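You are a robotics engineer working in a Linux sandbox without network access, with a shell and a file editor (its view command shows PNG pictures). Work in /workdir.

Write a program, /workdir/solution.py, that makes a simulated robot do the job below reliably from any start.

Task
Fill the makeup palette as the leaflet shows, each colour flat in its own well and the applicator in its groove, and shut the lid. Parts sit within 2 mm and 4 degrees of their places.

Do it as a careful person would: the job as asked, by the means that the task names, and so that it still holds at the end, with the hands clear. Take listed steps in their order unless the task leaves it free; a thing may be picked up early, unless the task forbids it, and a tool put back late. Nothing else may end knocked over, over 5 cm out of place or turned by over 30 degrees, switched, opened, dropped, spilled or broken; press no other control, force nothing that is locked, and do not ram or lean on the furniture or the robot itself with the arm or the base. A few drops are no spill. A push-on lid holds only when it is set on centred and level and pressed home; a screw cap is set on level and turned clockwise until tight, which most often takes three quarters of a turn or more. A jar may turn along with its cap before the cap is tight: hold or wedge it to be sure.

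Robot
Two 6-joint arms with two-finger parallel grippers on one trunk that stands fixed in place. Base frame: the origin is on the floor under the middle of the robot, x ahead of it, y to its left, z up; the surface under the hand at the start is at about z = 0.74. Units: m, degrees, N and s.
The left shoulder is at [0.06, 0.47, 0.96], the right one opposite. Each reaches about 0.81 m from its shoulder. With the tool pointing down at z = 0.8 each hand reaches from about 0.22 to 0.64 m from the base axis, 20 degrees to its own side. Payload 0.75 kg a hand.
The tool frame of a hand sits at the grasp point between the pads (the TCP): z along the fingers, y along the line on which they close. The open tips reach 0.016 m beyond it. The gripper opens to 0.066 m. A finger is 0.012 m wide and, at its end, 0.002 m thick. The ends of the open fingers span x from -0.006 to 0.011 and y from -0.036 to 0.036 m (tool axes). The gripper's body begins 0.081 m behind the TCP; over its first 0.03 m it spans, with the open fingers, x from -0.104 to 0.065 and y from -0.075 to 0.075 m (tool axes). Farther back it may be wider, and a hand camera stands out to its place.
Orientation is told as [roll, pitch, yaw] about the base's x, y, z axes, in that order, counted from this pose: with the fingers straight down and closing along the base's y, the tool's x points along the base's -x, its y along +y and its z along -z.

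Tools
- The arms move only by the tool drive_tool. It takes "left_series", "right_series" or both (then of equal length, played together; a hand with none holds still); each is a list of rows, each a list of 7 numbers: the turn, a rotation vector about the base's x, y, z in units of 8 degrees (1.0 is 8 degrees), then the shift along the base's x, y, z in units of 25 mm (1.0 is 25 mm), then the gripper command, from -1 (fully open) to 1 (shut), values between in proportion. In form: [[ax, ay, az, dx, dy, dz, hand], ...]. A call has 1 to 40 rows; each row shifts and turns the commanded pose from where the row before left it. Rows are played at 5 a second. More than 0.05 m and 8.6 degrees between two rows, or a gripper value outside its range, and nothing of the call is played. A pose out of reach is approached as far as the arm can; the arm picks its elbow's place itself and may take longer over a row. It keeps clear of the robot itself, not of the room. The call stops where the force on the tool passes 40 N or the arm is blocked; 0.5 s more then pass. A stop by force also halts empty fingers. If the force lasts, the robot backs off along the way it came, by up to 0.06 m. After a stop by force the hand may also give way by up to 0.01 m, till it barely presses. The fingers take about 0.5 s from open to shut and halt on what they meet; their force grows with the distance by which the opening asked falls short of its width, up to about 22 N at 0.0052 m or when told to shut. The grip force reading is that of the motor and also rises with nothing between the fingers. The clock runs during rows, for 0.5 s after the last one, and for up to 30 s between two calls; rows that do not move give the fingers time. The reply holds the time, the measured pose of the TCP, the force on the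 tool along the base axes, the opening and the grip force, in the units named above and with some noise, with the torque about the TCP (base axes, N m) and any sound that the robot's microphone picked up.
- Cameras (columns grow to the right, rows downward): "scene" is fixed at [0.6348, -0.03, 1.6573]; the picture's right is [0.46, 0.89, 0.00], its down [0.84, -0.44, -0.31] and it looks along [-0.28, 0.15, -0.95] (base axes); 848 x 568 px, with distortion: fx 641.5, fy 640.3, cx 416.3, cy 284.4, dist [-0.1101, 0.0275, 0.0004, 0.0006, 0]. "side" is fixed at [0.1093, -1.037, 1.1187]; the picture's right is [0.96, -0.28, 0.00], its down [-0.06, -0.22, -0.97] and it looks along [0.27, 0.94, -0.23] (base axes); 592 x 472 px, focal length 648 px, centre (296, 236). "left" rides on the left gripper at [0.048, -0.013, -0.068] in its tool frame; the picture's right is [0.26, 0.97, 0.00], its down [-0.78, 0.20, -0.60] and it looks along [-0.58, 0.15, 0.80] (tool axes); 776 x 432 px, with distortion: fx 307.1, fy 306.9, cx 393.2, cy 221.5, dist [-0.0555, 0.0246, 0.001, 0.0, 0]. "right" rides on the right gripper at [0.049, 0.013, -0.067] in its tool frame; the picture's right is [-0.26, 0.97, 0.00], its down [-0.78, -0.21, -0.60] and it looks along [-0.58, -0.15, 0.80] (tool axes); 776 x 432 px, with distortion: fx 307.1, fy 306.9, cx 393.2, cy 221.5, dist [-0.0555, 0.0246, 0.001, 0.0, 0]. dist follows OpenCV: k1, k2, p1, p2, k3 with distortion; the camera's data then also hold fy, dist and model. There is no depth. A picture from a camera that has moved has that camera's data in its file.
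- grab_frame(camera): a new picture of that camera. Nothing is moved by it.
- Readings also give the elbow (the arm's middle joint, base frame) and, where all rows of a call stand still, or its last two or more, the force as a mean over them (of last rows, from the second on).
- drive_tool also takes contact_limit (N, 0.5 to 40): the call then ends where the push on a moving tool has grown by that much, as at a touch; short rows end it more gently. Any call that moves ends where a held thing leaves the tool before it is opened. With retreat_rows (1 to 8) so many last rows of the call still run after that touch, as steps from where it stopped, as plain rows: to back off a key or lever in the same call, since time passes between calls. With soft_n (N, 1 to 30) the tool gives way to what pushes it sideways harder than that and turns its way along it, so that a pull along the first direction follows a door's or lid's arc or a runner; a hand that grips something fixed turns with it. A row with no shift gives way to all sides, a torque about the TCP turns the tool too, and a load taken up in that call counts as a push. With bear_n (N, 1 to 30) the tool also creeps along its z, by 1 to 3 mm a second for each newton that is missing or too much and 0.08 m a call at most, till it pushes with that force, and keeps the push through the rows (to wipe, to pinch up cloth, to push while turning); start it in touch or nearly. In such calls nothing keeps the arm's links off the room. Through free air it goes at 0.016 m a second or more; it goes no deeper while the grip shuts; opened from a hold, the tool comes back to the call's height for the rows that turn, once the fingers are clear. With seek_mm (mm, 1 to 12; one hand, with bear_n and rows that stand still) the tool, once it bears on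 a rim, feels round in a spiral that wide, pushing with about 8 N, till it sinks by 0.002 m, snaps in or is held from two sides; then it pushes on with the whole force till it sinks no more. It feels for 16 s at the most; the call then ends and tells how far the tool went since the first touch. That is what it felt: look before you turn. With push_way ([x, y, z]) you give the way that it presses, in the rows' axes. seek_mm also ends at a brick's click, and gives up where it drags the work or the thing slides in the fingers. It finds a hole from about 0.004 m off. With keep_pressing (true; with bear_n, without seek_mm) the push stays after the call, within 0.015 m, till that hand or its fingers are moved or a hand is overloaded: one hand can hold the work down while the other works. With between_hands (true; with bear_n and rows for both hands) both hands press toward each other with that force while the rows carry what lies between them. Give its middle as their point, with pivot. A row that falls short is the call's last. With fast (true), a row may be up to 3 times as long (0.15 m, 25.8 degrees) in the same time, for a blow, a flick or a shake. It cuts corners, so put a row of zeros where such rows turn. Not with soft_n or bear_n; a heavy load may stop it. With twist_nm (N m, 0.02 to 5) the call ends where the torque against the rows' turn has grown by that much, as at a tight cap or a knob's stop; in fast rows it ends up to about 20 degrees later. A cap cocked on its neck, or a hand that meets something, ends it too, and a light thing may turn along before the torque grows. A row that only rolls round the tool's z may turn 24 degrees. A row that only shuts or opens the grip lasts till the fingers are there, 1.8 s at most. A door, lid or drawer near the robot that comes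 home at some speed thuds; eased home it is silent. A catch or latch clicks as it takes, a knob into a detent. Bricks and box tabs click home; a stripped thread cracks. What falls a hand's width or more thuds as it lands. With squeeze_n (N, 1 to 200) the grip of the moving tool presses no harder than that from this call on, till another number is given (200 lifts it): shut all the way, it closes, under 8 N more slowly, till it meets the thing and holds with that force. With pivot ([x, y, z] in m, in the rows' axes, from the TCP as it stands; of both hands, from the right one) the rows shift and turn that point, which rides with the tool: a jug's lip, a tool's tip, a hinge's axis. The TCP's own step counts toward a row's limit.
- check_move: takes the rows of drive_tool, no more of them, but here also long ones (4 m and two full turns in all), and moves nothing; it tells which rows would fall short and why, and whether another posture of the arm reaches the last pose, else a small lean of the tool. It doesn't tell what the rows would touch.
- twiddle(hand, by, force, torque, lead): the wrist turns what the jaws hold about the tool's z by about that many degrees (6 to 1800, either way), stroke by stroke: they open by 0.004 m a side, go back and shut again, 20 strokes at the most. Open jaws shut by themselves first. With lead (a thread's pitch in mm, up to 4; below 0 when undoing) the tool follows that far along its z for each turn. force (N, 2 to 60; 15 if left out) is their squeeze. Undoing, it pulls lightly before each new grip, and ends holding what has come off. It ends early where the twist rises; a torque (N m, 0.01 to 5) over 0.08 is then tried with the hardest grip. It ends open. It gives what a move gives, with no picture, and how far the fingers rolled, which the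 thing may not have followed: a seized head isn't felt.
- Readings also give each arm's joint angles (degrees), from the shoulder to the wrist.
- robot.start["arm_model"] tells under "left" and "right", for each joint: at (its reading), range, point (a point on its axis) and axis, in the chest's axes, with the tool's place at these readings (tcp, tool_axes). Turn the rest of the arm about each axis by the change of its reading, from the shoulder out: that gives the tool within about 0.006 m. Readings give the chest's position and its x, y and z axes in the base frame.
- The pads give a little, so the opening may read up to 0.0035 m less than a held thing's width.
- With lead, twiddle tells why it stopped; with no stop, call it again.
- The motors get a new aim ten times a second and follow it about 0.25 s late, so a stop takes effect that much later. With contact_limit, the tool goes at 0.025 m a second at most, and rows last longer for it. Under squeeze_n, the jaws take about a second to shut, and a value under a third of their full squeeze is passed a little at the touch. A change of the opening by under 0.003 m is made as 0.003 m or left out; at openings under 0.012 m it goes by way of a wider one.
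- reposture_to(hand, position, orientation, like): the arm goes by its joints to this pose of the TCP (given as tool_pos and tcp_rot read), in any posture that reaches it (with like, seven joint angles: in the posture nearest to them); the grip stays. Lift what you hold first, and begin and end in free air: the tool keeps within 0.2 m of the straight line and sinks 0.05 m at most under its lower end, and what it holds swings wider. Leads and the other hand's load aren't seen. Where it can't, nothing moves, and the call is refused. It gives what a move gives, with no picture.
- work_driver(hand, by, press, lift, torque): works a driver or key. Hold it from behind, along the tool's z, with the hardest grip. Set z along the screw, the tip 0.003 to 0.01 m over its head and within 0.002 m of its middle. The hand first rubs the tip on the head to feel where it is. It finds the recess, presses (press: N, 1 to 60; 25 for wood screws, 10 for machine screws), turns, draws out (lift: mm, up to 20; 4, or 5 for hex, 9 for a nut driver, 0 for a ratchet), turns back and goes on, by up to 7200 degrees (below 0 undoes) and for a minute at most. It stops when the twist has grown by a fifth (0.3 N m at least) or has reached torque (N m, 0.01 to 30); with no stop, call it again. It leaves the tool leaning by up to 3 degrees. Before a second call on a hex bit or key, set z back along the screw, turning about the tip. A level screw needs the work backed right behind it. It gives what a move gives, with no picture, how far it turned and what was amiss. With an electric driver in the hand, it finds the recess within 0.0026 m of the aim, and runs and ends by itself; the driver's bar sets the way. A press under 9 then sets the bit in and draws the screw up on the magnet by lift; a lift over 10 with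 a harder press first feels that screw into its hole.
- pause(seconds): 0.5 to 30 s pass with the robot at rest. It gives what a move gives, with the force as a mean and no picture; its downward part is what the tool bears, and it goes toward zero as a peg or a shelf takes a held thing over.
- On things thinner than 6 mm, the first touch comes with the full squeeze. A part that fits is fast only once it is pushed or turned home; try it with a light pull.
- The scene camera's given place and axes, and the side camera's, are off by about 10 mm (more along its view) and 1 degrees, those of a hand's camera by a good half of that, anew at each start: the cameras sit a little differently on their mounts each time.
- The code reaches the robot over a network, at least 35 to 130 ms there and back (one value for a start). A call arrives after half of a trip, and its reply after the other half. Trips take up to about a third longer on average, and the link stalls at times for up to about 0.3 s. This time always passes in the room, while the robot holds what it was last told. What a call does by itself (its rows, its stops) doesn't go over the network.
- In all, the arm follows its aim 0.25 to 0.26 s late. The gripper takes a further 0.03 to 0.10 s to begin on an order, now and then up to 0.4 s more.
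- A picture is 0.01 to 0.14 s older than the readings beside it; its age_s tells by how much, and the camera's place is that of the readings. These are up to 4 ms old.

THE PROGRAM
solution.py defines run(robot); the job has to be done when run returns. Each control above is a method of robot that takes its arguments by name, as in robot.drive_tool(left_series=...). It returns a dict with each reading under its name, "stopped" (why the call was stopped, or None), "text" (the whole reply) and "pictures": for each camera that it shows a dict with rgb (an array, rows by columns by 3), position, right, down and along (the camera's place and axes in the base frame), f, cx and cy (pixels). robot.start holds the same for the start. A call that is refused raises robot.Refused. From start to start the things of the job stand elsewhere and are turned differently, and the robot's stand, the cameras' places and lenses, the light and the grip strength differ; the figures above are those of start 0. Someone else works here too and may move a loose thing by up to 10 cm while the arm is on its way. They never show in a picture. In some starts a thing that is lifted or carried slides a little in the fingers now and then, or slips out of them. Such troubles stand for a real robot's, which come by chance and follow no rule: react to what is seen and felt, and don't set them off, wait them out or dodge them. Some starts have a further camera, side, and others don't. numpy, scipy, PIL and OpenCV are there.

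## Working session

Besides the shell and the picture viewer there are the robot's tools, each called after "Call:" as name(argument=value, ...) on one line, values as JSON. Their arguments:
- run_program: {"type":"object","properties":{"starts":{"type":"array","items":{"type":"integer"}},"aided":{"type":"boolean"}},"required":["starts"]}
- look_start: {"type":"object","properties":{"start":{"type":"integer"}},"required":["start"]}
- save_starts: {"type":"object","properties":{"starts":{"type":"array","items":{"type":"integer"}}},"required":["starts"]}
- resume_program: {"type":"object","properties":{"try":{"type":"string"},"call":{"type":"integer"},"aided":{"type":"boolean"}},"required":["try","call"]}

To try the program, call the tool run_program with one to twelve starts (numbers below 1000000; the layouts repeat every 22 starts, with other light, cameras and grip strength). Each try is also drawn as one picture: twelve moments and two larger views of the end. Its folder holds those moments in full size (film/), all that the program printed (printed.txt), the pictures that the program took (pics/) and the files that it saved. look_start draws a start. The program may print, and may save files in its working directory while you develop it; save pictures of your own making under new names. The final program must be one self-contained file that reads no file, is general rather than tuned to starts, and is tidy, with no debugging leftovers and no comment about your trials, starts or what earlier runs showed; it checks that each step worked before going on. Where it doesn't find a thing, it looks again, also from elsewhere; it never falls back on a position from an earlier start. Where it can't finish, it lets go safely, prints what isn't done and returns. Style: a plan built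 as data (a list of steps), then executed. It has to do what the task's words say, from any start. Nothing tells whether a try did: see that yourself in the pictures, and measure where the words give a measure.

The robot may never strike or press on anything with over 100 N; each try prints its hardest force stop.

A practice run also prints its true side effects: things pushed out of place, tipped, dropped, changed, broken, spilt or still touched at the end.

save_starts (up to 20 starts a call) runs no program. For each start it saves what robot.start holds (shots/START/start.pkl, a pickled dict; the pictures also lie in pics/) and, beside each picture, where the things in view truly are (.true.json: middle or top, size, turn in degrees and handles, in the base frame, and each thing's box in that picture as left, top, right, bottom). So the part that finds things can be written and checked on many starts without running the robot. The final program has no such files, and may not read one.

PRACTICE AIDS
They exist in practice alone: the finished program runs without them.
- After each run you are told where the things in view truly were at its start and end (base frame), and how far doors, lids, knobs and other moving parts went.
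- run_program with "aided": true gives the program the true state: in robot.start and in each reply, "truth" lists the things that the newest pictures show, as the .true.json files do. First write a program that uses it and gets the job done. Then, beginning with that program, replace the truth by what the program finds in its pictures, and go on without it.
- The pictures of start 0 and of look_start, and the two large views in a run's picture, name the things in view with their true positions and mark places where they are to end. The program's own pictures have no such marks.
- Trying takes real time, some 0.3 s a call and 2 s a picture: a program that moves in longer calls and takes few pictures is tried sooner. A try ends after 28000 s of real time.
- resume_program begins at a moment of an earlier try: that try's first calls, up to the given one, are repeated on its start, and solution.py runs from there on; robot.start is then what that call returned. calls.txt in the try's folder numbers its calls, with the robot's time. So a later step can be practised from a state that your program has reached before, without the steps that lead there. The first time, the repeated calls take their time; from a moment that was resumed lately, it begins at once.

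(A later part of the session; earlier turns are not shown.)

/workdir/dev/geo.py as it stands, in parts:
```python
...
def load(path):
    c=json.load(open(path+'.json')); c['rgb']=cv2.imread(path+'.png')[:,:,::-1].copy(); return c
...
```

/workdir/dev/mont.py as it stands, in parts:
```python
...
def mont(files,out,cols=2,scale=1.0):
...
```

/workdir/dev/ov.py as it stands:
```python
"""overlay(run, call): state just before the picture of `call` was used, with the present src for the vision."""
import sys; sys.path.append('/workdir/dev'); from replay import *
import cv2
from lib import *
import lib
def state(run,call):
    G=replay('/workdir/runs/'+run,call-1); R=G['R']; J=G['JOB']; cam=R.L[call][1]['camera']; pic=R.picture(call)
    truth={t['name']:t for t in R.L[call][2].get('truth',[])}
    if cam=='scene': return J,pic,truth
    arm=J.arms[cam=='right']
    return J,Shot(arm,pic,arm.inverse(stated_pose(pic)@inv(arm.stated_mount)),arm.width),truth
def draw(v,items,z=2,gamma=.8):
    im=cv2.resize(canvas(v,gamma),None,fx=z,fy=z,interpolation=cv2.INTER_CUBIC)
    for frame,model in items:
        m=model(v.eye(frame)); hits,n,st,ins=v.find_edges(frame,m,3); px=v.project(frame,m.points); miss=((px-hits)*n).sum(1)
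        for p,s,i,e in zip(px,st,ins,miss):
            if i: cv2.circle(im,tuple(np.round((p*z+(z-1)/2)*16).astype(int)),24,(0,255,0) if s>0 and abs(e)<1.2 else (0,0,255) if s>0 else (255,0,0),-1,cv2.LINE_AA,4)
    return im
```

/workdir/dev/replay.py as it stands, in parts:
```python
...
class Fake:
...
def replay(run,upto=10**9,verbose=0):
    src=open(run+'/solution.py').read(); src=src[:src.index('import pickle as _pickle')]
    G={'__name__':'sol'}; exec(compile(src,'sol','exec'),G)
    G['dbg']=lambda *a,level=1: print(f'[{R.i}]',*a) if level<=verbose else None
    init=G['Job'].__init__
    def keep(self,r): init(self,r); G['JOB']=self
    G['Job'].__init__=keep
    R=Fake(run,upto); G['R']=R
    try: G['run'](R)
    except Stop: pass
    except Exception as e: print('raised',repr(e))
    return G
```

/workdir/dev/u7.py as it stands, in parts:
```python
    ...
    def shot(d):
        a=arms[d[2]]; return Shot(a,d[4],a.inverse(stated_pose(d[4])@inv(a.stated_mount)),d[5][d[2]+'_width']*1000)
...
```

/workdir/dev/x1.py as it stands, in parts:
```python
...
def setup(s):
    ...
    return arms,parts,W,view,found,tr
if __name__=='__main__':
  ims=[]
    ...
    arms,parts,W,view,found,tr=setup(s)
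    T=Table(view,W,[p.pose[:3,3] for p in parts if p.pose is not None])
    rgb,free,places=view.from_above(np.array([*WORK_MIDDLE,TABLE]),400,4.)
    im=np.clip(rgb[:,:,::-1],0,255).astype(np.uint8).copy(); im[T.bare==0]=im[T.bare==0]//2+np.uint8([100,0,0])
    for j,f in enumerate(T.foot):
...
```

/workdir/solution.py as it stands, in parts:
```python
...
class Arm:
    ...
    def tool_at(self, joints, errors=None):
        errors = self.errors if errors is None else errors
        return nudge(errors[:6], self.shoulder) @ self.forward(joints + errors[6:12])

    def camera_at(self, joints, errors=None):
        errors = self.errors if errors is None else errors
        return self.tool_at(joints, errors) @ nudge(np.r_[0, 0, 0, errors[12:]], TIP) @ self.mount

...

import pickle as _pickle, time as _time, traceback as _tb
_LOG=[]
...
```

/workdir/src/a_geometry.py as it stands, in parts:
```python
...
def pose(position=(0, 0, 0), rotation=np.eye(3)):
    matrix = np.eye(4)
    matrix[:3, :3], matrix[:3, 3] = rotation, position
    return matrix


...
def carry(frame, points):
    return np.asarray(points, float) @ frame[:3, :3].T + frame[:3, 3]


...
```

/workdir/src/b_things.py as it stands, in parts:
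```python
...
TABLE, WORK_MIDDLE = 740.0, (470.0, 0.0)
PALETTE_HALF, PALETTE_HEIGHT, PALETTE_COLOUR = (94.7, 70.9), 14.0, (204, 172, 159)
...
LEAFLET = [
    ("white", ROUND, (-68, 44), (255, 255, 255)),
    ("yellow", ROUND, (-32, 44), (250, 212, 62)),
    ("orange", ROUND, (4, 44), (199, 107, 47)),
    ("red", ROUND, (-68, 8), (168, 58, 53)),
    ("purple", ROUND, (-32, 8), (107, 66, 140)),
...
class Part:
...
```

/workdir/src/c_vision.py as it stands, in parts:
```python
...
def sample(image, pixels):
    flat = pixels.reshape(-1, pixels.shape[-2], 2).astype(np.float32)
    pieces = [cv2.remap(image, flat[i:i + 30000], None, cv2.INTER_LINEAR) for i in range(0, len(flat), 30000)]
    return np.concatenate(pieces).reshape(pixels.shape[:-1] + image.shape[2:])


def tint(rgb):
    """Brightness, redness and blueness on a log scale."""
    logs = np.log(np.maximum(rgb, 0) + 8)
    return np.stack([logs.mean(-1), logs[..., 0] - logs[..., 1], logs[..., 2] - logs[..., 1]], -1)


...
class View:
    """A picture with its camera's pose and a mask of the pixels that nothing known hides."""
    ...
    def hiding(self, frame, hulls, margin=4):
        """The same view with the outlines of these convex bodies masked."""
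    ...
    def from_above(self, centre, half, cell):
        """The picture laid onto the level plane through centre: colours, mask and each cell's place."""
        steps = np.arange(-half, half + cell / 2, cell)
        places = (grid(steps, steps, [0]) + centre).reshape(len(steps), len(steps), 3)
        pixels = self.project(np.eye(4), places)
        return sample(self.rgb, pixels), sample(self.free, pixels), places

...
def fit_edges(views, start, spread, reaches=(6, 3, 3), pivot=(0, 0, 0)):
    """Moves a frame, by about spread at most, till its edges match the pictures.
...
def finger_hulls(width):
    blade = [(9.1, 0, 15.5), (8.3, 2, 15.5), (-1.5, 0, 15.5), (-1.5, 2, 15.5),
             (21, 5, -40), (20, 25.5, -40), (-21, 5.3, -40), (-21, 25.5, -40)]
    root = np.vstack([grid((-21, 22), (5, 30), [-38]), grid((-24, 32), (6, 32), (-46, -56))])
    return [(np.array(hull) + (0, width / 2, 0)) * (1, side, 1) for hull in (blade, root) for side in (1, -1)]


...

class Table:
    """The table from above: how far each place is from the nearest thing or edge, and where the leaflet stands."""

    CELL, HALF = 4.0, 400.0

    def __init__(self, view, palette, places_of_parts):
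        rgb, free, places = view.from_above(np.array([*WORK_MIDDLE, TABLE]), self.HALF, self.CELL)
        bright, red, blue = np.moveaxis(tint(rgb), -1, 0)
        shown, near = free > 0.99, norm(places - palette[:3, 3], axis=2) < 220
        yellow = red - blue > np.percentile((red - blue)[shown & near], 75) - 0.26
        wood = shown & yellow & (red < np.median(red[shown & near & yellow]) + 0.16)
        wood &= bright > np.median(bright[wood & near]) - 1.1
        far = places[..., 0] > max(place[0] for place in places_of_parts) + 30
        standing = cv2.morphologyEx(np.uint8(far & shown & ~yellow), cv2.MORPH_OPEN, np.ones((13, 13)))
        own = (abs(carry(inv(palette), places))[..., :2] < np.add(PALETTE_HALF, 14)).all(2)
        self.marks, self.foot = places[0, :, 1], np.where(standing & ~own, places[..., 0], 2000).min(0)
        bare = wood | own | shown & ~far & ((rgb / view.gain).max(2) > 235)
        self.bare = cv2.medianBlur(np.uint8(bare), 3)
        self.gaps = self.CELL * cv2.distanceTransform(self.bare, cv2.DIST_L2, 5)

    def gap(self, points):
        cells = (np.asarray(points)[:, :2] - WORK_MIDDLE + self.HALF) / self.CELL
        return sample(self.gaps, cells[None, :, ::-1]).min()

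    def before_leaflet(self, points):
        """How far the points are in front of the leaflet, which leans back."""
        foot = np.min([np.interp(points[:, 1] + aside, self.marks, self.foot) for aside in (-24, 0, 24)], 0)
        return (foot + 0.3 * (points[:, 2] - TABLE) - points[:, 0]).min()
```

View /workdir/tmp/m.png

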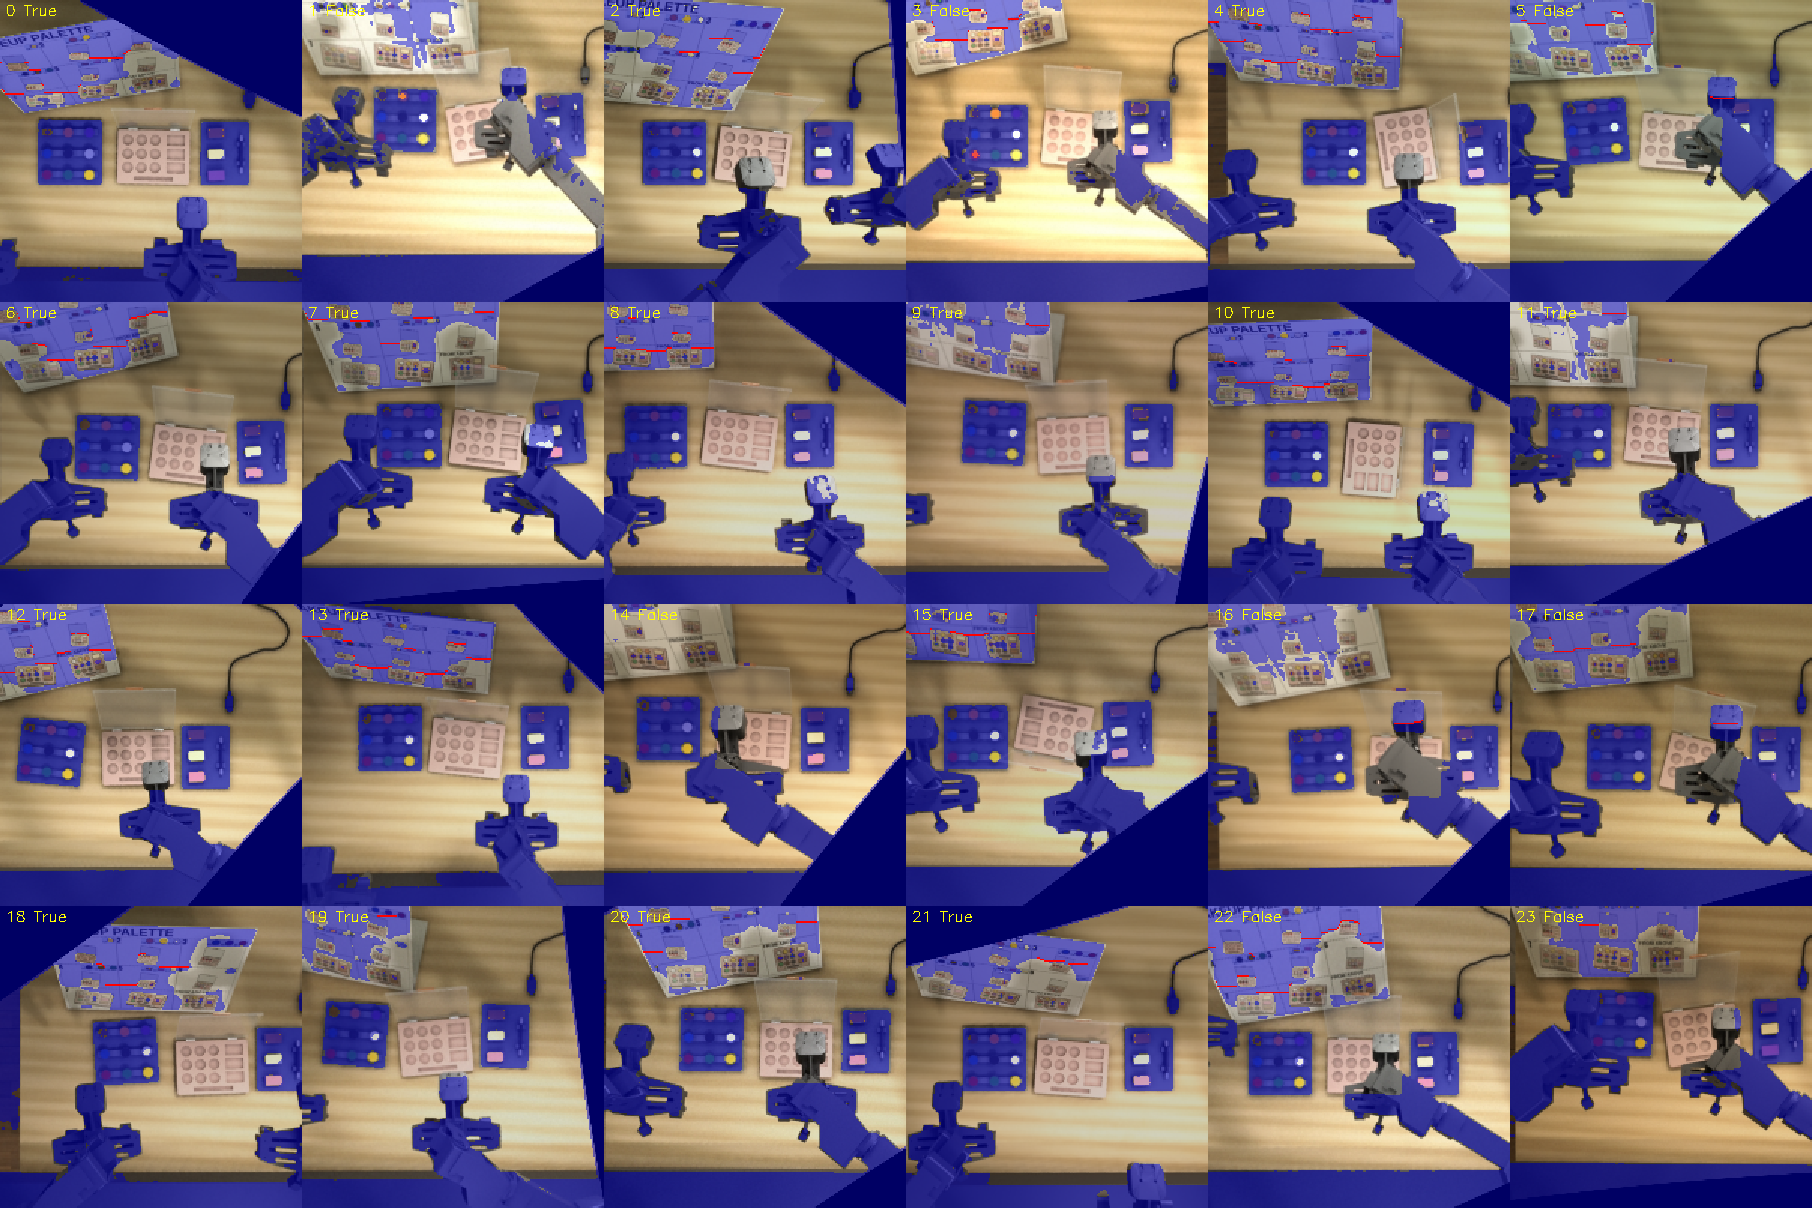

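```bash
cd /workdir; cat > /tmp/x.py <<'E'
exec(open('/workdir/dev/x1.py').read().split("if __name__")[0])
ims=[]
for s in range(24):
    arms,parts,W,view,found,tr=setup(s)
    rgb,free,places=view.from_above(np.array([*WORK_MIDDLE,TABLE]),400,4.)
    b,r,bl=np.moveaxis(tint(rgb),-1,0); y=r-bl
    far=(places[...,0]>max(p.pose[0,3] for p in parts if p.pose is not None)+30)&(free>.99)
    ref=np.percentile(y[far&(b>np.median(b[far])-.7)],85)
    z=cv2.GaussianBlur(np.float32(y-ref),(0,0),1)
    im=cv2.applyColorMap(np.uint8(np.clip((z+.5)/.6*255,0,255)),cv2.COLORMAP_JET); im[free<.99]=0
    im=cv2.resize(im[::-1,::-1],None,fx=1.5,fy=1.5,interpolation=cv2.INTER_NEAREST); cv2.putText(im,f'{s} {ref:.2f}',(5,15),0,.5,(255,255,255)); ims.append(im)
mont(ims,'tmp/m.png',6)
E
python3 /tmp/x.py
```

```text
(no output)
```

View /workdir/tmp/m.png

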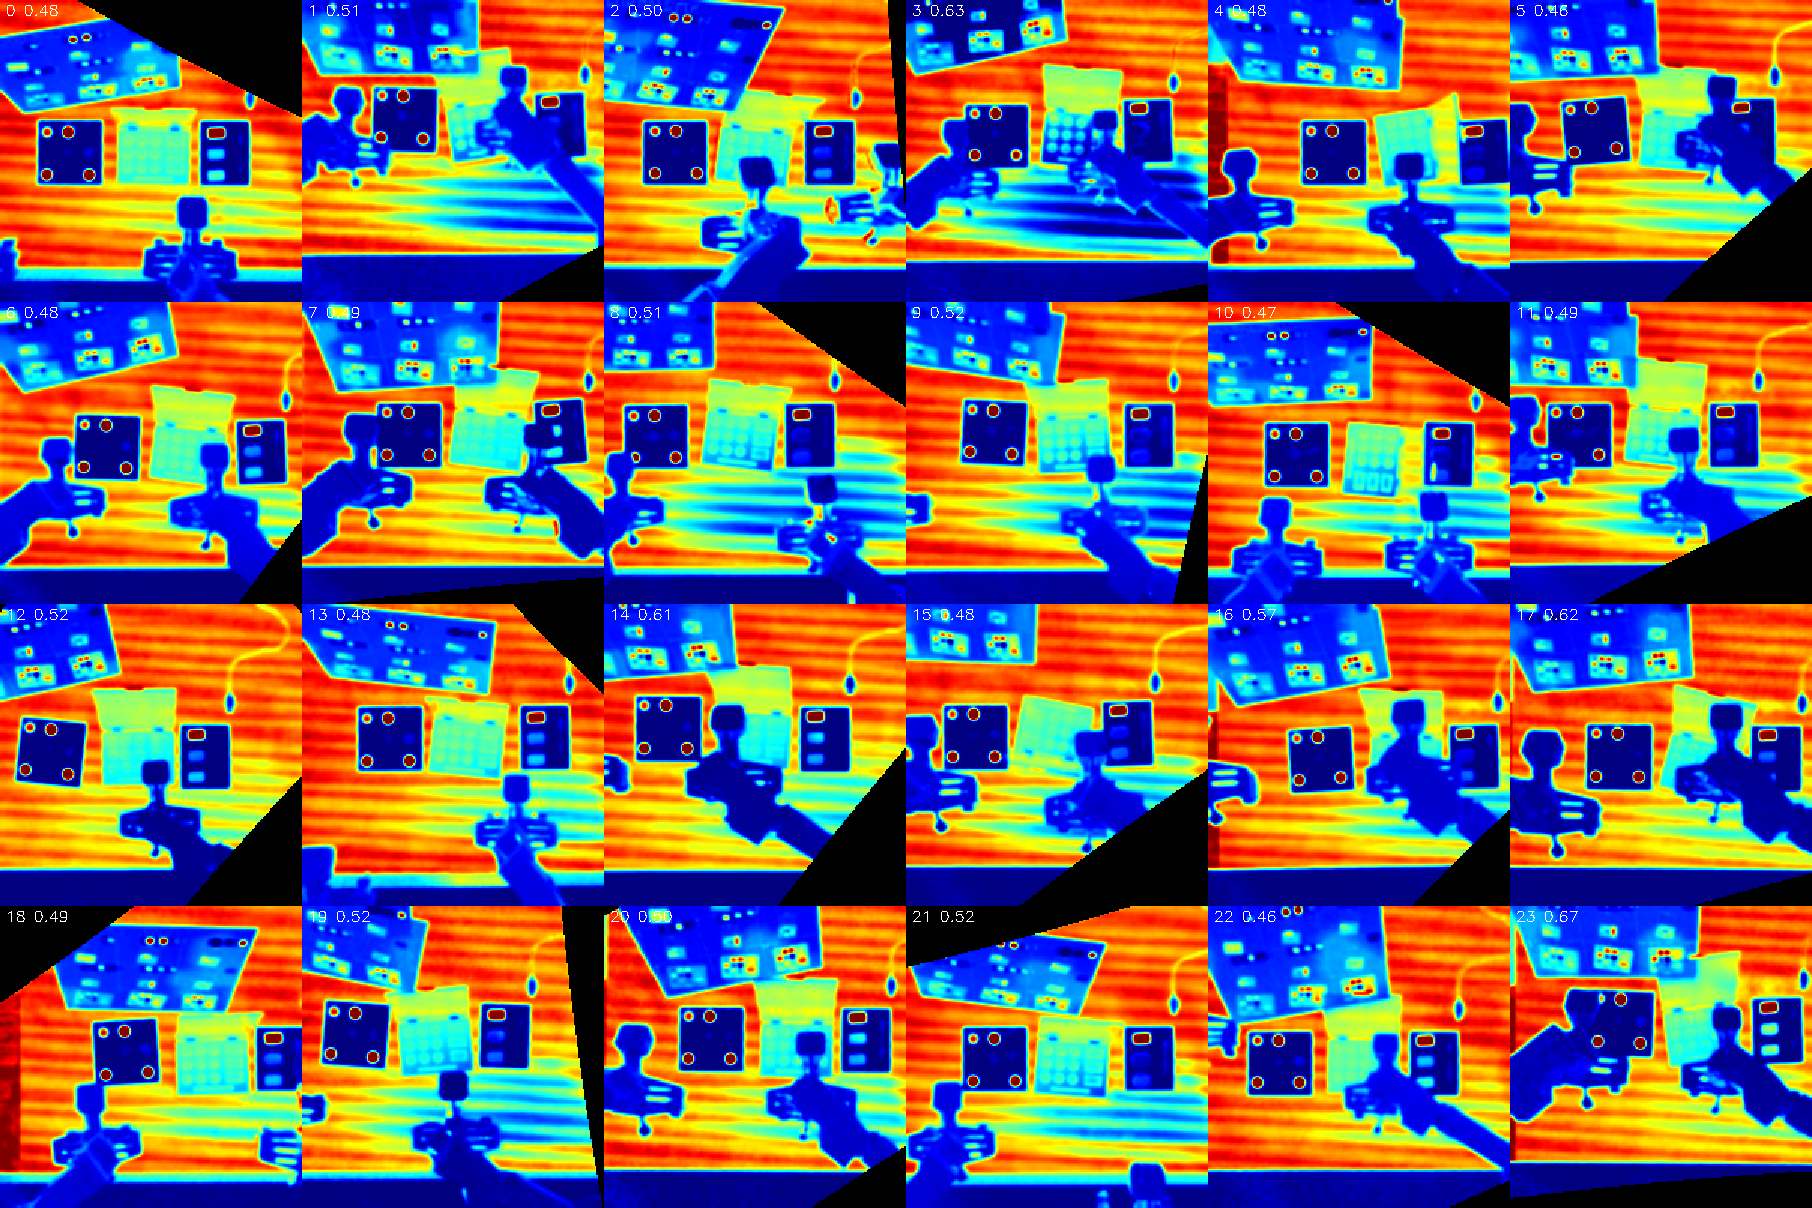

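```bash
cd /workdir; python3 - <<'E'
s=open('src/c_vision.py').read()
i=s.index('class Table:')
s=s[:i]+'''class Table:
    """The table from above: how far each place is from the nearest board or edge, and where the leaflet stands."""

    CELL, HALF = 4.0, 400.0

    def __init__(self, view, palette, last_row):
        rgb, free, places = view.from_above(np.array([*WORK_MIDDLE, TABLE]), self.HALF, self.CELL)
        bright, red, blue = np.moveaxis(tint(cv2.GaussianBlur(rgb, (0, 0), 0.7)), -1, 0)
        shown, behind = free > 0.99, places[..., 0] > last_row + 35
        yellow = red - blue > np.percentile((red - blue)[shown & behind], 85) - 0.24
        lit = np.median(bright[shown & yellow & ~behind])
        own = (abs(carry(inv(palette), places))[..., :2] < np.add(PALETTE_HALF, 14)).all(2)
        bare = own | shown & (yellow & (bright > lit - 0.9) | ~behind & (bright > lit))
        self.gaps = self.CELL * cv2.distanceTransform(cv2.medianBlur(np.uint8(bare), 3), cv2.DIST_L2, 5)
        paper = np.uint8(shown & behind & ~yellow & ~own)
        for operation, size in ((cv2.MORPH_OPEN, 3), (cv2.MORPH_CLOSE, 9), (cv2.MORPH_OPEN, 15)):
            paper = cv2.morphologyEx(paper, operation, np.ones((size, size)))
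        foot = np.where(paper, places[..., 0], 2000).min(0)
        self.marks, self.foot = places[0, :, 1], cv2.erode(foot[None], np.ones((1, 13)))[0]

    def gap(self, points):
        cells = (np.asarray(points)[:, :2] - WORK_MIDDLE + self.HALF) / self.CELL
        return sample(self.gaps, cells[None, :, ::-1]).min()

    def before_leaflet(self, points):
        """How far the points are in front of the leaflet, which leans back."""
        return (np.interp(points[:, 1], self.marks, self.foot) + 0.3 * (points[:, 2] - TABLE) - points[:, 0]).min()
'''
open('src/c_vision.py','w').write(s)
s=open('dev/x1.py').read()
s=s.replace("[p.pose[:3,3] for p in parts if p.pose is not None]","max(p.pose[0,3] for p in parts if p.pose is not None)").replace("T.bare==0","T.gaps==0")
open('dev/x1.py','w').write(s)
E
python3 dev/x1.py $(seq 0 23)
```

```text
(no output)
```

View /workdir/tmp/m.png

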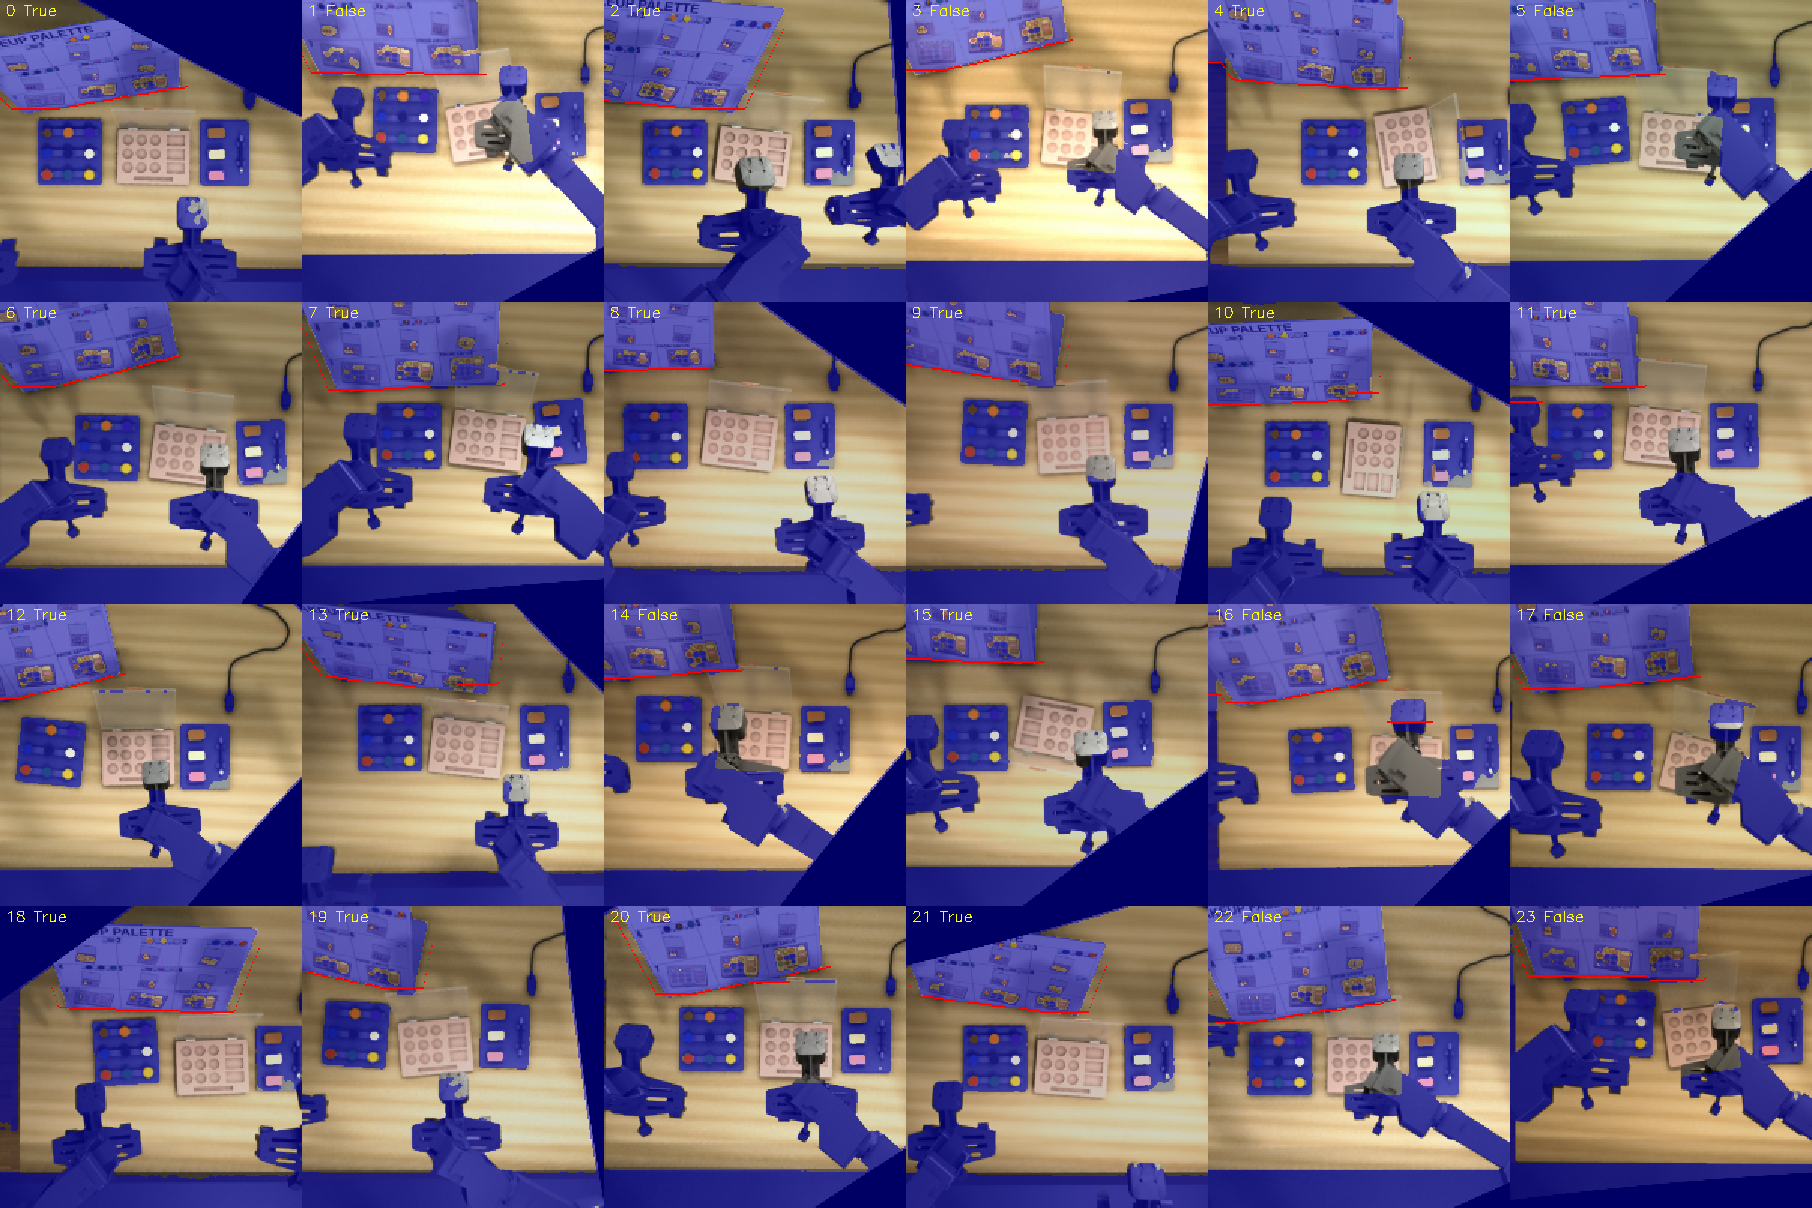

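```bash
cd /workdir; sed -i 's/~behind \& (bright > lit))/~behind \& (bright > lit + 0.1))/; s/85) - 0.24/85) - 0.23/' src/c_vision.py; python3 - <<'E'
import pickle
L=pickle.load(open('runs/013_start0/log.pkl','rb'))
for i,(n,k,d) in enumerate(L):
    if 'heard' in d.get('text',''): print(i,n,[x for x in d.keys()], d.get('heard'), d['text'][:1500]); break
import glob
for f in glob.glob('runs/01*/log.pkl'):
    for i,(n,k,d) in enumerate(pickle.load(open(f,'rb'))):
        if d.get('stopped'): print(f,i,d['stopped'])
E
grep -v MAP runs/013_start0/debug.txt | tail -42 | cut -c1-220; cat runs/012_start0/debug.txt | sed -n 30,100p | cut -c1-200
```

```text
53 pause ['stopped', 'text', 'time_s', 'left_tool_pos', 'left_tcp_rot', 'left_ft_force', 'left_mean force', 'left_moment', 'left_width', 'left_grip_force', 'left_joint angles', 'left_elbow', 'right_tool_pos', 'right_tcp_rot', 'right_ft_force', 'right_mean force', 'right_moment', 'right_width', 'right_grip_force', 'right_joint angles', 'right_elbow', 'chest position', 'chest axes', 'heard', 'truth', 'pictures'] click time_s: 69.0
left_tool_pos: [0.2352, 0.4707, 0.9983]
left_tcp_rot: [-0.1, -1.1, 0.2]
left_ft_force: [1.1, -0.6, -0.2]
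left_mean force: [0.92, -0.54, 0.03]
left_moment: [0.01, -0.02, 0.07]
left_width: 0.0659
left_grip_force: 0.0
left_joint angles: [-0.3, -35.5, 0.0, 133.3, 0.1, 81.1, -0.2]
left_elbow: [-0.0662, 0.4689, 1.239]
right_tool_pos: [0.4411, -0.0723, 0.8637]
right_tcp_rot: [3.2, 37.9, -86.3]
right_ft_force: [9.2, 6.1, -3.4]
right_mean force: [9.22, 6.03, -3.44]
right_moment: [-0.07, 0.09, 0.05]
right_width: 0.0
right_grip_force: 17.3
right_joint angles: [36.0, 32.8, 0.0, 89.1, 46.1, 42.8, 92.7]
right_elbow: [0.2319, -0.3451, 1.18]
chest position: [-0.0001, -0.0001, 0.96]
chest axes: [[1.0, 0.0, 0.0], [0.0, 1.0, 0.0], [0.0, 0.0, 1.0]]
heard: click
[20] TEXT ['right hand would fall short: row 1, 2, 3, 4, 5, 6, 7, 8, 9, 10, 11, 12, 13, 14, 15, 16, 17, 18, 19, 20, 21, 22, 23 (row 1: joint 6 at its end (1 is at the shoulder); short by 0.043 m and 41.0 degrees; no clea
[21] TEXT ['right hand would fall short: row 1, 2, 3, 4, 5, 6, 7, 8, 9, 10, 11, 12, 13, 14, 15, 16, 17, 18, 19, 20, 21, 22, 23 (row 1: joint 4 at its end (1 is at the shoulder); short by 0.063 m and 34.0 degrees; no clea
[22] TEXT ['right hand would fall short: row 1, 2, 3, 4, 5, 6, 7, 8, 9, 10, 11, 12, 13, 14, 15, 16, 17, 18, 19, 20, 21, 22, 23 (row 1: joint 6 at its end (1 is at the shoulder); short by 0.023 m and 16.0 degrees; no clea
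[23] TEXT ['right hand would fall short: row 1, 2, 3, 4, 5, 6, 7, 8, 9, 10, 11, 12, 13, 14, 15, 16, 17, 18, 19, 20, 21, 22, 23 (row 1: joint 6 at its end (1 is at the shoulder); short by 0.006 m and 11.0 degrees; no clea
[24] TEXT ['right hand would fall short: row 1, 2, 3, 4, 5, 6, 7, 8, 9, 10, 11, 12, 14, 15, 16, 17, 18, 19, 20, 21, 22, 23 (row 1: joint 6 at its end (1 is at the shoulder); short by 0.002 m and 5.0 degrees; no clear pos
[25] TEXT ["right hand would fall short: row 14, 15, 16, 17, 18, 19, 20, 21, 22, 23 (row 14: the arm would meet the robot's body; short by 0.005 m and 0.0 degrees; no clear posture reaches the last pose from here)"]
[26] TEXT ['right hand would fall short: row 14, 15, 16, 17, 18, 19, 20, 21, 22, 23 (row 14: joint 4 at its end (1 is at the shoulder); short by 0.011 m and 1.0 degrees; no clear posture reaches the last pose from here)'
[27] TEXT ['right hand would fall short: row 1, 2, 3, 4, 5, 6, 7, 8, 9, 10, 11, 12, 13, 14, 15, 16, 17, 18, 19, 20, 21, 22, 23 (row 1: joint 6 at its end (1 is at the shoulder); short by 0.04 m and 52.0 degrees; no clear
[28] TEXT ['right hand would fall short: row 1, 2, 3, 4, 5, 6, 7, 8, 9, 10, 11, 12, 13, 14, 15, 16, 17, 18, 19, 20, 21, 22, 23 (row 1: joint 6 at its end (1 is at the shoulder); short by 0.017 m and 49.0 degrees; no clea
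[29] TEXT ['right hand would fall short: row 1, 2, 3, 4, 5, 6, 7, 8, 9, 10, 11, 12, 13, 14, 15, 16, 17, 18, 19, 20, 21, 22, 23 (row 1: joint 6 at its end (1 is at the shoulder); short by 0.017 m and 43.0 degrees; no clea
[30] TEXT ['right hand would fall short: row 1, 2, 3, 4, 5, 6, 7, 8, 9, 10, 11, 12, 13, 14, 15, 16, 17, 18, 19, 20, 21, 22, 23 (row 1: joint 6 at its end (1 is at the shoulder); short by 0.041 m and 39.0 degrees; no clea
[31] TEXT ['right hand would fall short: row 1, 2, 3, 4, 5, 6, 7, 8, 9, 10, 11, 12, 13, 14, 15, 16, 17, 18, 19, 20, 21, 22, 23 (row 1: joint 6 at its end (1 is at the shoulder); short by 0.057 m and 30.0 degrees; no clea
[32] TEXT ['right hand would fall short: row 1, 2, 3, 4, 5, 6, 7, 8, 9, 10, 11, 12, 13, 14, 15, 16, 17, 18, 19, 20, 21, 22, 23 (row 1: joint 6 at its end (1 is at the shoulder); short by 0.036 m and 83.0 degrees; no clea
[33] TEXT ['right hand would fall short: row 1, 2, 3, 4, 5, 6, 7, 8, 9, 10, 11, 12, 13, 14, 15, 16, 17, 18, 19, 20, 21, 22, 23 (row 1: joint 6 at its end (1 is at the shoulder); short by 0.025 m and 80.0 degrees; no clea
[34] TEXT ['right hand would fall short: row 1, 2, 3, 4, 5, 6, 7, 8, 9, 10, 11, 12, 13, 14, 15, 16, 17, 18, 19, 20, 21, 22, 23 (row 1: joint 6 at its end (1 is at the shoulder); short by 0.022 m and 76.0 degrees; no clea
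[35] TEXT ['right hand would fall short: row 1, 2, 3, 4, 5, 6, 7, 8, 9, 10, 11, 12, 13, 14, 15, 16, 17, 18, 19, 20, 21, 22, 23 (row 1: joint 6 at its end (1 is at the shoulder); short by 0.059 m and 73.0 degrees; no clea
[36] TEXT ["right hand would fall short: row 13, 14, 15, 16, 17, 18, 19, 20, 21, 22, 23 (row 13: the arm would meet the robot's body; short by 0.012 m and 0.0 degrees; no clear posture reaches the last pose from here)"]
[36] lid stance 2.072396733594704 (True, 40, 90) 60 0.29506480475010327
[42] behind (112.8, [0.458, -0.007, 0.748], -91.0)
[43] arc 96 (91.3, [0.458, -0.006, 0.748], -91.0) [ 55.74  93.43 134.91]
[44]    then (91.3, [0.458, -0.006, 0.748], -91.0)
[46] arc 80 (74.7, [0.458, -0.006, 0.748], -91.0) [ 60.48  58.96 122.72]
[47]    then (74.6, [0.458, -0.006, 0.748], -91.0)
[49] arc 64 (61.7, [0.458, -0.006, 0.748], -91.0) [ 60.36  23.94 118.04]
[50]    then (61.6, [0.458, -0.006, 0.748], -91.0)
[52] arc 48 (22.6, [0.458, -0.006, 0.748], -91.0) [ 59.2   -6.72 103.69]
[53] TEXT ['heard: click']
[53]    then (-0.0, [0.458, -0.006, 0.748], -91.0)
[55] arc 32 (-0.0, [0.458, -0.006, 0.748], -91.0) [ 61.49 -30.89  74.87]
[56]    then (-0.0, [0.458, -0.006, 0.748], -91.0)
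[58] arc 16 (-0.0, [0.458, -0.006, 0.748], -91.0) [ 59.37 -50.2   43.65]
[59]    then (-0.0, [0.458, -0.006, 0.748], -91.0)
[61] arc 0 (-0.0, [0.458, -0.006, 0.748], -91.0) [ 60.83 -54.43   9.41]
[62]    then (-0.0, [0.458, -0.006, 0.748], -91.0)
[64] press 0 (-0.0, [0.458, -0.006, 0.748], -91.0) [ 60.27 -54.11   9.3 ] -0.3198, 1.1561]|right joints allow a turn about the tool's z of: [100.0, -240.0]|chest position: [-0.0003, -0.0002, 0.96]|chest axes: [[1.0, 0.0,
[65] press 1 (-0.0, [0.458, -0.006, 0.748], -91.0) [ 58.6  -52.99   9.21] 
[66] press 2 (-0.0, [0.458, -0.006, 0.748], -91.0) [ 57.32 -52.44   9.14] 
[67] press 3 (-0.0, [0.459, -0.006, 0.748], -91.0) [ 56.22 -51.99   9.11] 
[68] press 4 (-0.0, [0.459, -0.006, 0.748], -91.0) [ 55.36 -51.27   9.2 ] 
[69] press 5 (-0.0, [0.459, -0.006, 0.748], -91.0) [ 53.49 -49.96   9.13] 
[71] up (-0.0, [0.459, -0.006, 0.748], -91.0)
[78] {'name': 'palette lid', 'centre': [0.455, -0.006, 0.76], 'handles': [[0.382, -0.004, 0.759]], 'moves': 'turns', 'axis': [0.02, 1.0, 0.0], 'pivot': [0.529, -0.008, 0.754], 'now': -0.0, 'shut_open': [0.0, 115.0]}
  [30] palette 0.99 280 [ 0.11 -0.43 -0.    0.08  0.01  0.17]
  [33] palette fit 1.0 290
  [33] white [460.79 163.37 764.  ]
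  [33] yellow [405.53 163.39 764.  ]
  [33] orange [515.68 218.5  764.  ]
  [33] red [405.38 273.32 764.  ]
  [33] purple [515.5  163.47 764.  ]
  [33] blue [460.37 273.29 764.  ]
  [33] green [405.47 218.38 764.  ]
  [33] brown [515.3  273.42 764.  ]
  [33] black [460.34 218.63 764.  ]
  [33] highlighter [ 461.67 -166.7   764.  ]
  [33] blusher [ 406.4  -166.97  764.  ]
  [33] bronzer [ 516.53 -166.71  764.  ]
  [33] applicator [ 461.46 -231.94  764.  ]
[33] grasp white left (True, 34, 20.007179895077073) (True, 34, -0.6058566889962265) 1.3
[36] part white 1.0 found [-1.94  1.1   0.73] residual [-0.06  0.03  0.52 -0.07 -0.28  0.08] z 764.0405593160334
[38] part white 0.85 found [ 0.02 -0.38  1.78] residual [-0.03 -0.07  1.23 -0.34 -0.22 -3.26] z 764.1622899934873
  [39] sink [-0.32 -2.56 -6.75] [-0.22  0.57  0.52  0.06 -0.29 -0.08]
  [40] sink [-0.32 -0.7  -4.6 ] [ 0.29  0.53 -0.24 -0.1  -0.01  0.12]
  [41] sink [-0.57 -0.3  -4.62] [ 0.3   0.63 -0.27  0.06 -0.02 -0.11]
  [42] sink [ 0.47  1.25 -4.32] [ 0.15  0.72 -0.35  0.15  0.11 -0.38]
  [43] sink [-0.06  1.02 -2.56] [-0.32  0.53 -0.24  0.4   0.15 -0.3 ]
  [44] sink [-0.16  0.92 -2.56] [-0.4   0.61 -0.24  0.41  0.16 -0.29]
  [45] sink [-0.02 -1.75 -0.76] [-0.29  0.6   0.41  0.2   0.09 -0.26]
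  [46] sink [-0.37 -0.9  -0.74] [ 0.21  0.67 -0.48  0.31  0.34 -0.25]
  [47] sink [-0.17 -0.71 -0.25] [ 0.26  0.67 -0.52  0.3   0.29 -0.38]
[49] grip 0.4 jiggle [0.08 0.01 0.2 ] width 24.6
  [52] held [(0.81, 21, array([-0.03,  0.53,  0.11, -0.02, -0.12, -0.  ])), (0.85, 22, array([-0.36,  0.35,  0.6 ,  0.01, -8.38,  0.01]))]
  [52] palette fit 0.97 90
  [52] palette 0.97 90 [ 0.61  0.07 -0.12 -0.07 -0.    0.25]
  [54] held [(0.96, 24, array([-0.12, -0.39,  0.41, -0.03, -0.15, -0.  ])), (0.96, 24, array([-0.28, -0.33,  0.82, -0.01, -3.52, -0.  ]))]
  [54] palette fit 1.0 99
  [54] palette 1.0 99 [-0.06 -0.14  0.02  0.04  0.01  0.1 ]
  [54] sink [ 2.08 -0.99 -8.48] [ 0.23  0.82  0.32 -0.13 -0.2   0.19]
  [55] sink [ 1.43 -1.53 -6.28] [-0.16  0.83 -0.62 -0.18 -0.26  0.17]
  [56] sink [-0.53  0.23 -7.46] [-0.11  0.82 -0.38 -0.24 -0.29  0.43]
  [57] sink [-0.64  0.23 -6.47] [-0.1   0.77 -0.34 -0.17 -0.21  0.34]
  [58] sink [-0.36 -0.04 -5.58] [ 0.33  0.82  0.26 -0.02 -0.03 -0.1 ]
  [59] sink [ 0.24 -0.3  -5.25] [ 0.42  0.89 -0.43 -0.35 -0.25  0.41]
  [60] sink [ 0.23 -0.42 -3.87] [ 0.41  0.87 -0.52 -0.23 -0.2   0.34]
  [61] sink [ 0.52  0.7  -3.66] [ 0.33  0.91 -0.46 -0.29 -0.25  0.43]
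  [62] sink [ 0.22  1.   -2.96] [-0.13  0.76 -0.3  -0.3  -0.25  0.45]
  [63] sink [-0.18  0.07 -1.78] [-0.16  0.64  0.47 -0.15 -0.22 -0.01]
  [64] sink [-0.42 -0.26 -0.97] [-0.11  0.62 -0.2  -0.29 -0.33  0.14]
  [65] sink [-0.53 -0.03 -0.96] [-0.09  0.72 -0.27 -0.32 -0.21  0.17]
  [66] sink [-0.62  0.18 -0.96] [-0.1   0.78 -0.29 -0.35 -0.24  0.21]
  [67] sink [-0.87  0.27 -0.98] [-0.11  0.84 -0.33 -0.18 -0.22  0.07]
[68] at release: free 4.5 bottom -3.0
[68] TRUTH white eyeshadow pan [-0.72 -1.19  5.  ] tilt 1 yaw -23.0 palette [0.458, -0.007, 0.748] -91.0
[69] jiggle [1.52 0.62 1.05]
  [72] palette fit 0.94 147
  [72] palette 0.94 147 [ 0.07 -0.19  0.02  0.11  0.12  0.02]
  [74] palette fit 0.96 245
  [74] palette 0.96 245 [ 0.    0.23 -0.09 -0.1  -0.11 -0.07]
[74] lie white 1.0 80 [-0.51  0.02 -0.38  2.97 -1.46 -0.  ]
[74] TRUTH white eyeshadow pan [-0.72 -1.19  3.  ] tilt 0 yaw -23.0 palette [0.458, -0.007, 0.748] -91.0
[74] grasp yellow left (True, 34, 19.99677555486562) (True, 34, -0.2987978420101598) 1.4
[77] part yellow 1.0 found [-1.59 -1.05  0.6 ] residual [-0.04  0.03  0.41  0.06 -0.01  0.02] z 764.023364880384
[79] part yellow 1.0 found [ 0.03 -0.1  -0.01] residual [ 0.02 -0.04 -0.02  0.01 -0.04 -0.  ] z 764.0251194786703
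  [80] sink [ 1.71 -0.46 -7.36] [ 0.23  0.71  0.38 -0.08  0.16  0.15]
  [81] sink [ 0.76  0.06 -6.49] [-0.24  0.85 -0.54  0.19  0.25 -0.39]
  [82] sink [ 0.32  0.85 -6.01] [-0.35  0.9  -0.48  0.29  0.17 -0.49]
  [83] sink [-0.09  0.76 -5.31] [-0.35  0.98 -0.54  0.42  0.32 -0.5 ]
  [84] sink [ 0.06  0.62 -3.31] [-0.37  0.77 -0.37  0.29  0.28 -0.48]
  [85] sink [-0.32 -0.31 -2.03] [-0.37  0.71 -0.35  0.37  0.29 -0.63]
  [86] sink [-0.41 -0.44 -1.14] [ 0.08  0.69 -0.33  0.37  0.25 -0.67]
  [87] sink [-0.37 -0.23 -0.91] [ 0.2   0.78 -0.33  0.22  0.29 -0.52]
  [88] sink [-0.17  0.15  0.07] [ 0.23  0.67 -0.2   0.17  0.19 -0.57]
[90] grip -0.1 jiggle [ 1.06 -1.19  0.43] width 24.6
  [93] held [(1.0, 26, array([ 1.03,  0.03,  0.18, -0.01, -0.1 , -0.  ])), (1.0, 26, array([ 0.97,  0.04,  0.35,  0.  , -1.5 ,  0.  ]))]
```

```bash
cd /workdir; cat > dev/harvest.py <<'E'
"""harvest RUN: replays a try and pickles the inputs of each see_palette call (camera pose, hidden hulls, parts)."""
import sys; sys.path.append('/workdir/dev'); import replay as rp, pickle, numpy as np, copy
def harvest(run):
    src=open(run+'/solution.py').read(); src=src[:src.index('import pickle as _pickle')]
    G={'__name__':'sol'}; exec(compile(src,'sol','exec'),G); G['dbg']=lambda *a,level=1:None
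    R=rp.Fake(run,10**9); out=[]; orig=G['Sight'].see_palette
    def hook(self,shot,hidden=(),*a,**k):
        out.append(dict(call=R.i,picture=shot.picture,width=shot.width,camera=shot.arm.camera_at(shot.joints),tool=shot.arm.tool_at(shot.joints),hidden=list(hidden),palette=self.palette.copy(),seated=[p.seated for p in self.parts],gain=self.gains.get(shot.arm.name,np.ones(3)),arm=shot.arm.name))
        return orig(self,shot,hidden,*a,**k)
    G['Sight'].see_palette=hook
    try: G['run'](R)
    except rp.Stop: pass
    except Exception as e: print('raised',repr(e))
    return out
if __name__=='__main__':
    for r in sys.argv[1:]:
        o=harvest('/workdir/runs/'+r); pickle.dump(o,open(f'/workdir/tmp/pal_{r}.pkl','wb')); print(r,len(o))
E
(python3 dev/harvest.py 012_start0 &  python3 dev/harvest.py 012_start2; wait); grep -h "palette fit" runs/012_start*/debug.txt | awk '{printf "%s:%s/%s ",$1,$4,$5}'
```

```text
012_start0 58
012_start2 26
[5]:1.0/289 [12]:0.06/13 [12]:1.0/184 [14]:0.81/147 [16]:0.86/256 [26]:0.14/35 [26]:1.0/220 [28]:1.0/168 [30]:0.99/280 [33]:1.0/290 [52]:0.97/90 [54]:1.0/99 [72]:0.94/147 [74]:0.96/245 [93]:0.88/96 [95]:0.98/120 [116]:0.9/168 [118]:0.94/265 [138]:0.89/143 [140]:0.92/115 [158]:0.92/226 [160]:0.94/277 [182]:0.97/241 [184]:0.96/235 [201]:0.98/313 [203]:0.98/303 [225]:0.97/295 [227]:0.96/280 [250]:0.98/338 [252]:0.98/281 [273]:0.96/295 [275]:0.95/280 [289]:0.98/353 [291]:1.0/301 [312]:1.0/275 [314]:0.98/243 [332]:0.99/331 [334]:0.99/210 [353]:0.98/287 [355]:0.96/271 [372]:0.99/313 [374]:0.99/208 [394]:0.93/229 [396]:0.94/223 [419]:0.99/326 [421]:1.0/233 [441]:0.93/158 [443]:0.94/130 [465]:0.94/209 [467]:0.97/305 [489]:0.95/299 [491]:0.91/288 [512]:0.96/346 [514]:0.97/369 [534]:0.96/386 [536]:0.93/312 [552]:0.98/412 [554]:0.98/313 [576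]:0.13/22 [576]:0.88/88 [578]:0.69/101 [578]:0.91/83 [603]:0.38/79 [603]:0.96/225 [605]:0.91/250 [5]:1.0/357 [13]:0.37/95 [13]:1.0/230 [15]:0.84/125 [17]:0.94/271 [26]:0.42/83 [26]:0.98/213 [28]:0.99/152 [30]:0.96/263 [33]:1.0/356 [49]:0.8/90 [51]:0.72/108 [51]:0.73/108 [51]:0.73/108 [74]:0.84/134 [76]:0.56/78 [76]:0.59/83 [76]:0.59/83 [99]:0.76/128 [99]:0.78/130 [99]:0.78/130 [120]:0.67/116 [120]:0.66/114 [120]:0.66/114 [141]:0.75/159 [141]:0.74/155 [141]:0.74/155 [161]:0.76/162 [161]:0.76/162 [161]:0.76/162 [181]:0.7/169 [181]:0.71/170 [181]:0.71/170 [202]:0.8/210 [204]:0.78/203 [220]:0.77/216 [220]:0.77/216 [220]:0.77/216 [241]:0.86/202 [243]:0.85/201 [259]:0.84/210 [261]:0.95/204 [281]:0.74/125 [281]:0.83/105 [283]:0.55/71 [283]:0.53/140 [283]:0.53/140 [304]:0.36/93 [304]:0.49/127 [304]:0.49/127 [347]:0.19/15 [347]:0.86/59 [347]:0.86/59 
```

```bash
cd /workdir; cat > /tmp/x.py <<'E'
exec(open('/workdir/dev/ov.py').read())
D=pickle.load(open('tmp/pal_012_start2.pkl','rb'))
ims=[]
for d in D:
    if d['call'] not in (51,76,120,181): continue
    parts=[Part(*r) for r in LEAFLET]
    v=View(d['picture'],d['camera'],d['gain']).hiding(d['tool'],[*finger_hulls(d['width']),*d['hidden']])
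    m=partial(palette_edges,parts); f=fit_edges({v:m},d['palette'],(4,4,4,1.5,1.5,1.5),(8,5,3,3))
    ims.append(draw(v,[(f.pose,m)],z=1.25)); print(f.support)
mont(ims,'tmp/m.png',2)
E
python3 /tmp/x.py
```

```text
0.7248322147651006
0.5571428571428572
0.6705202312138728
0.7041666666666667
```

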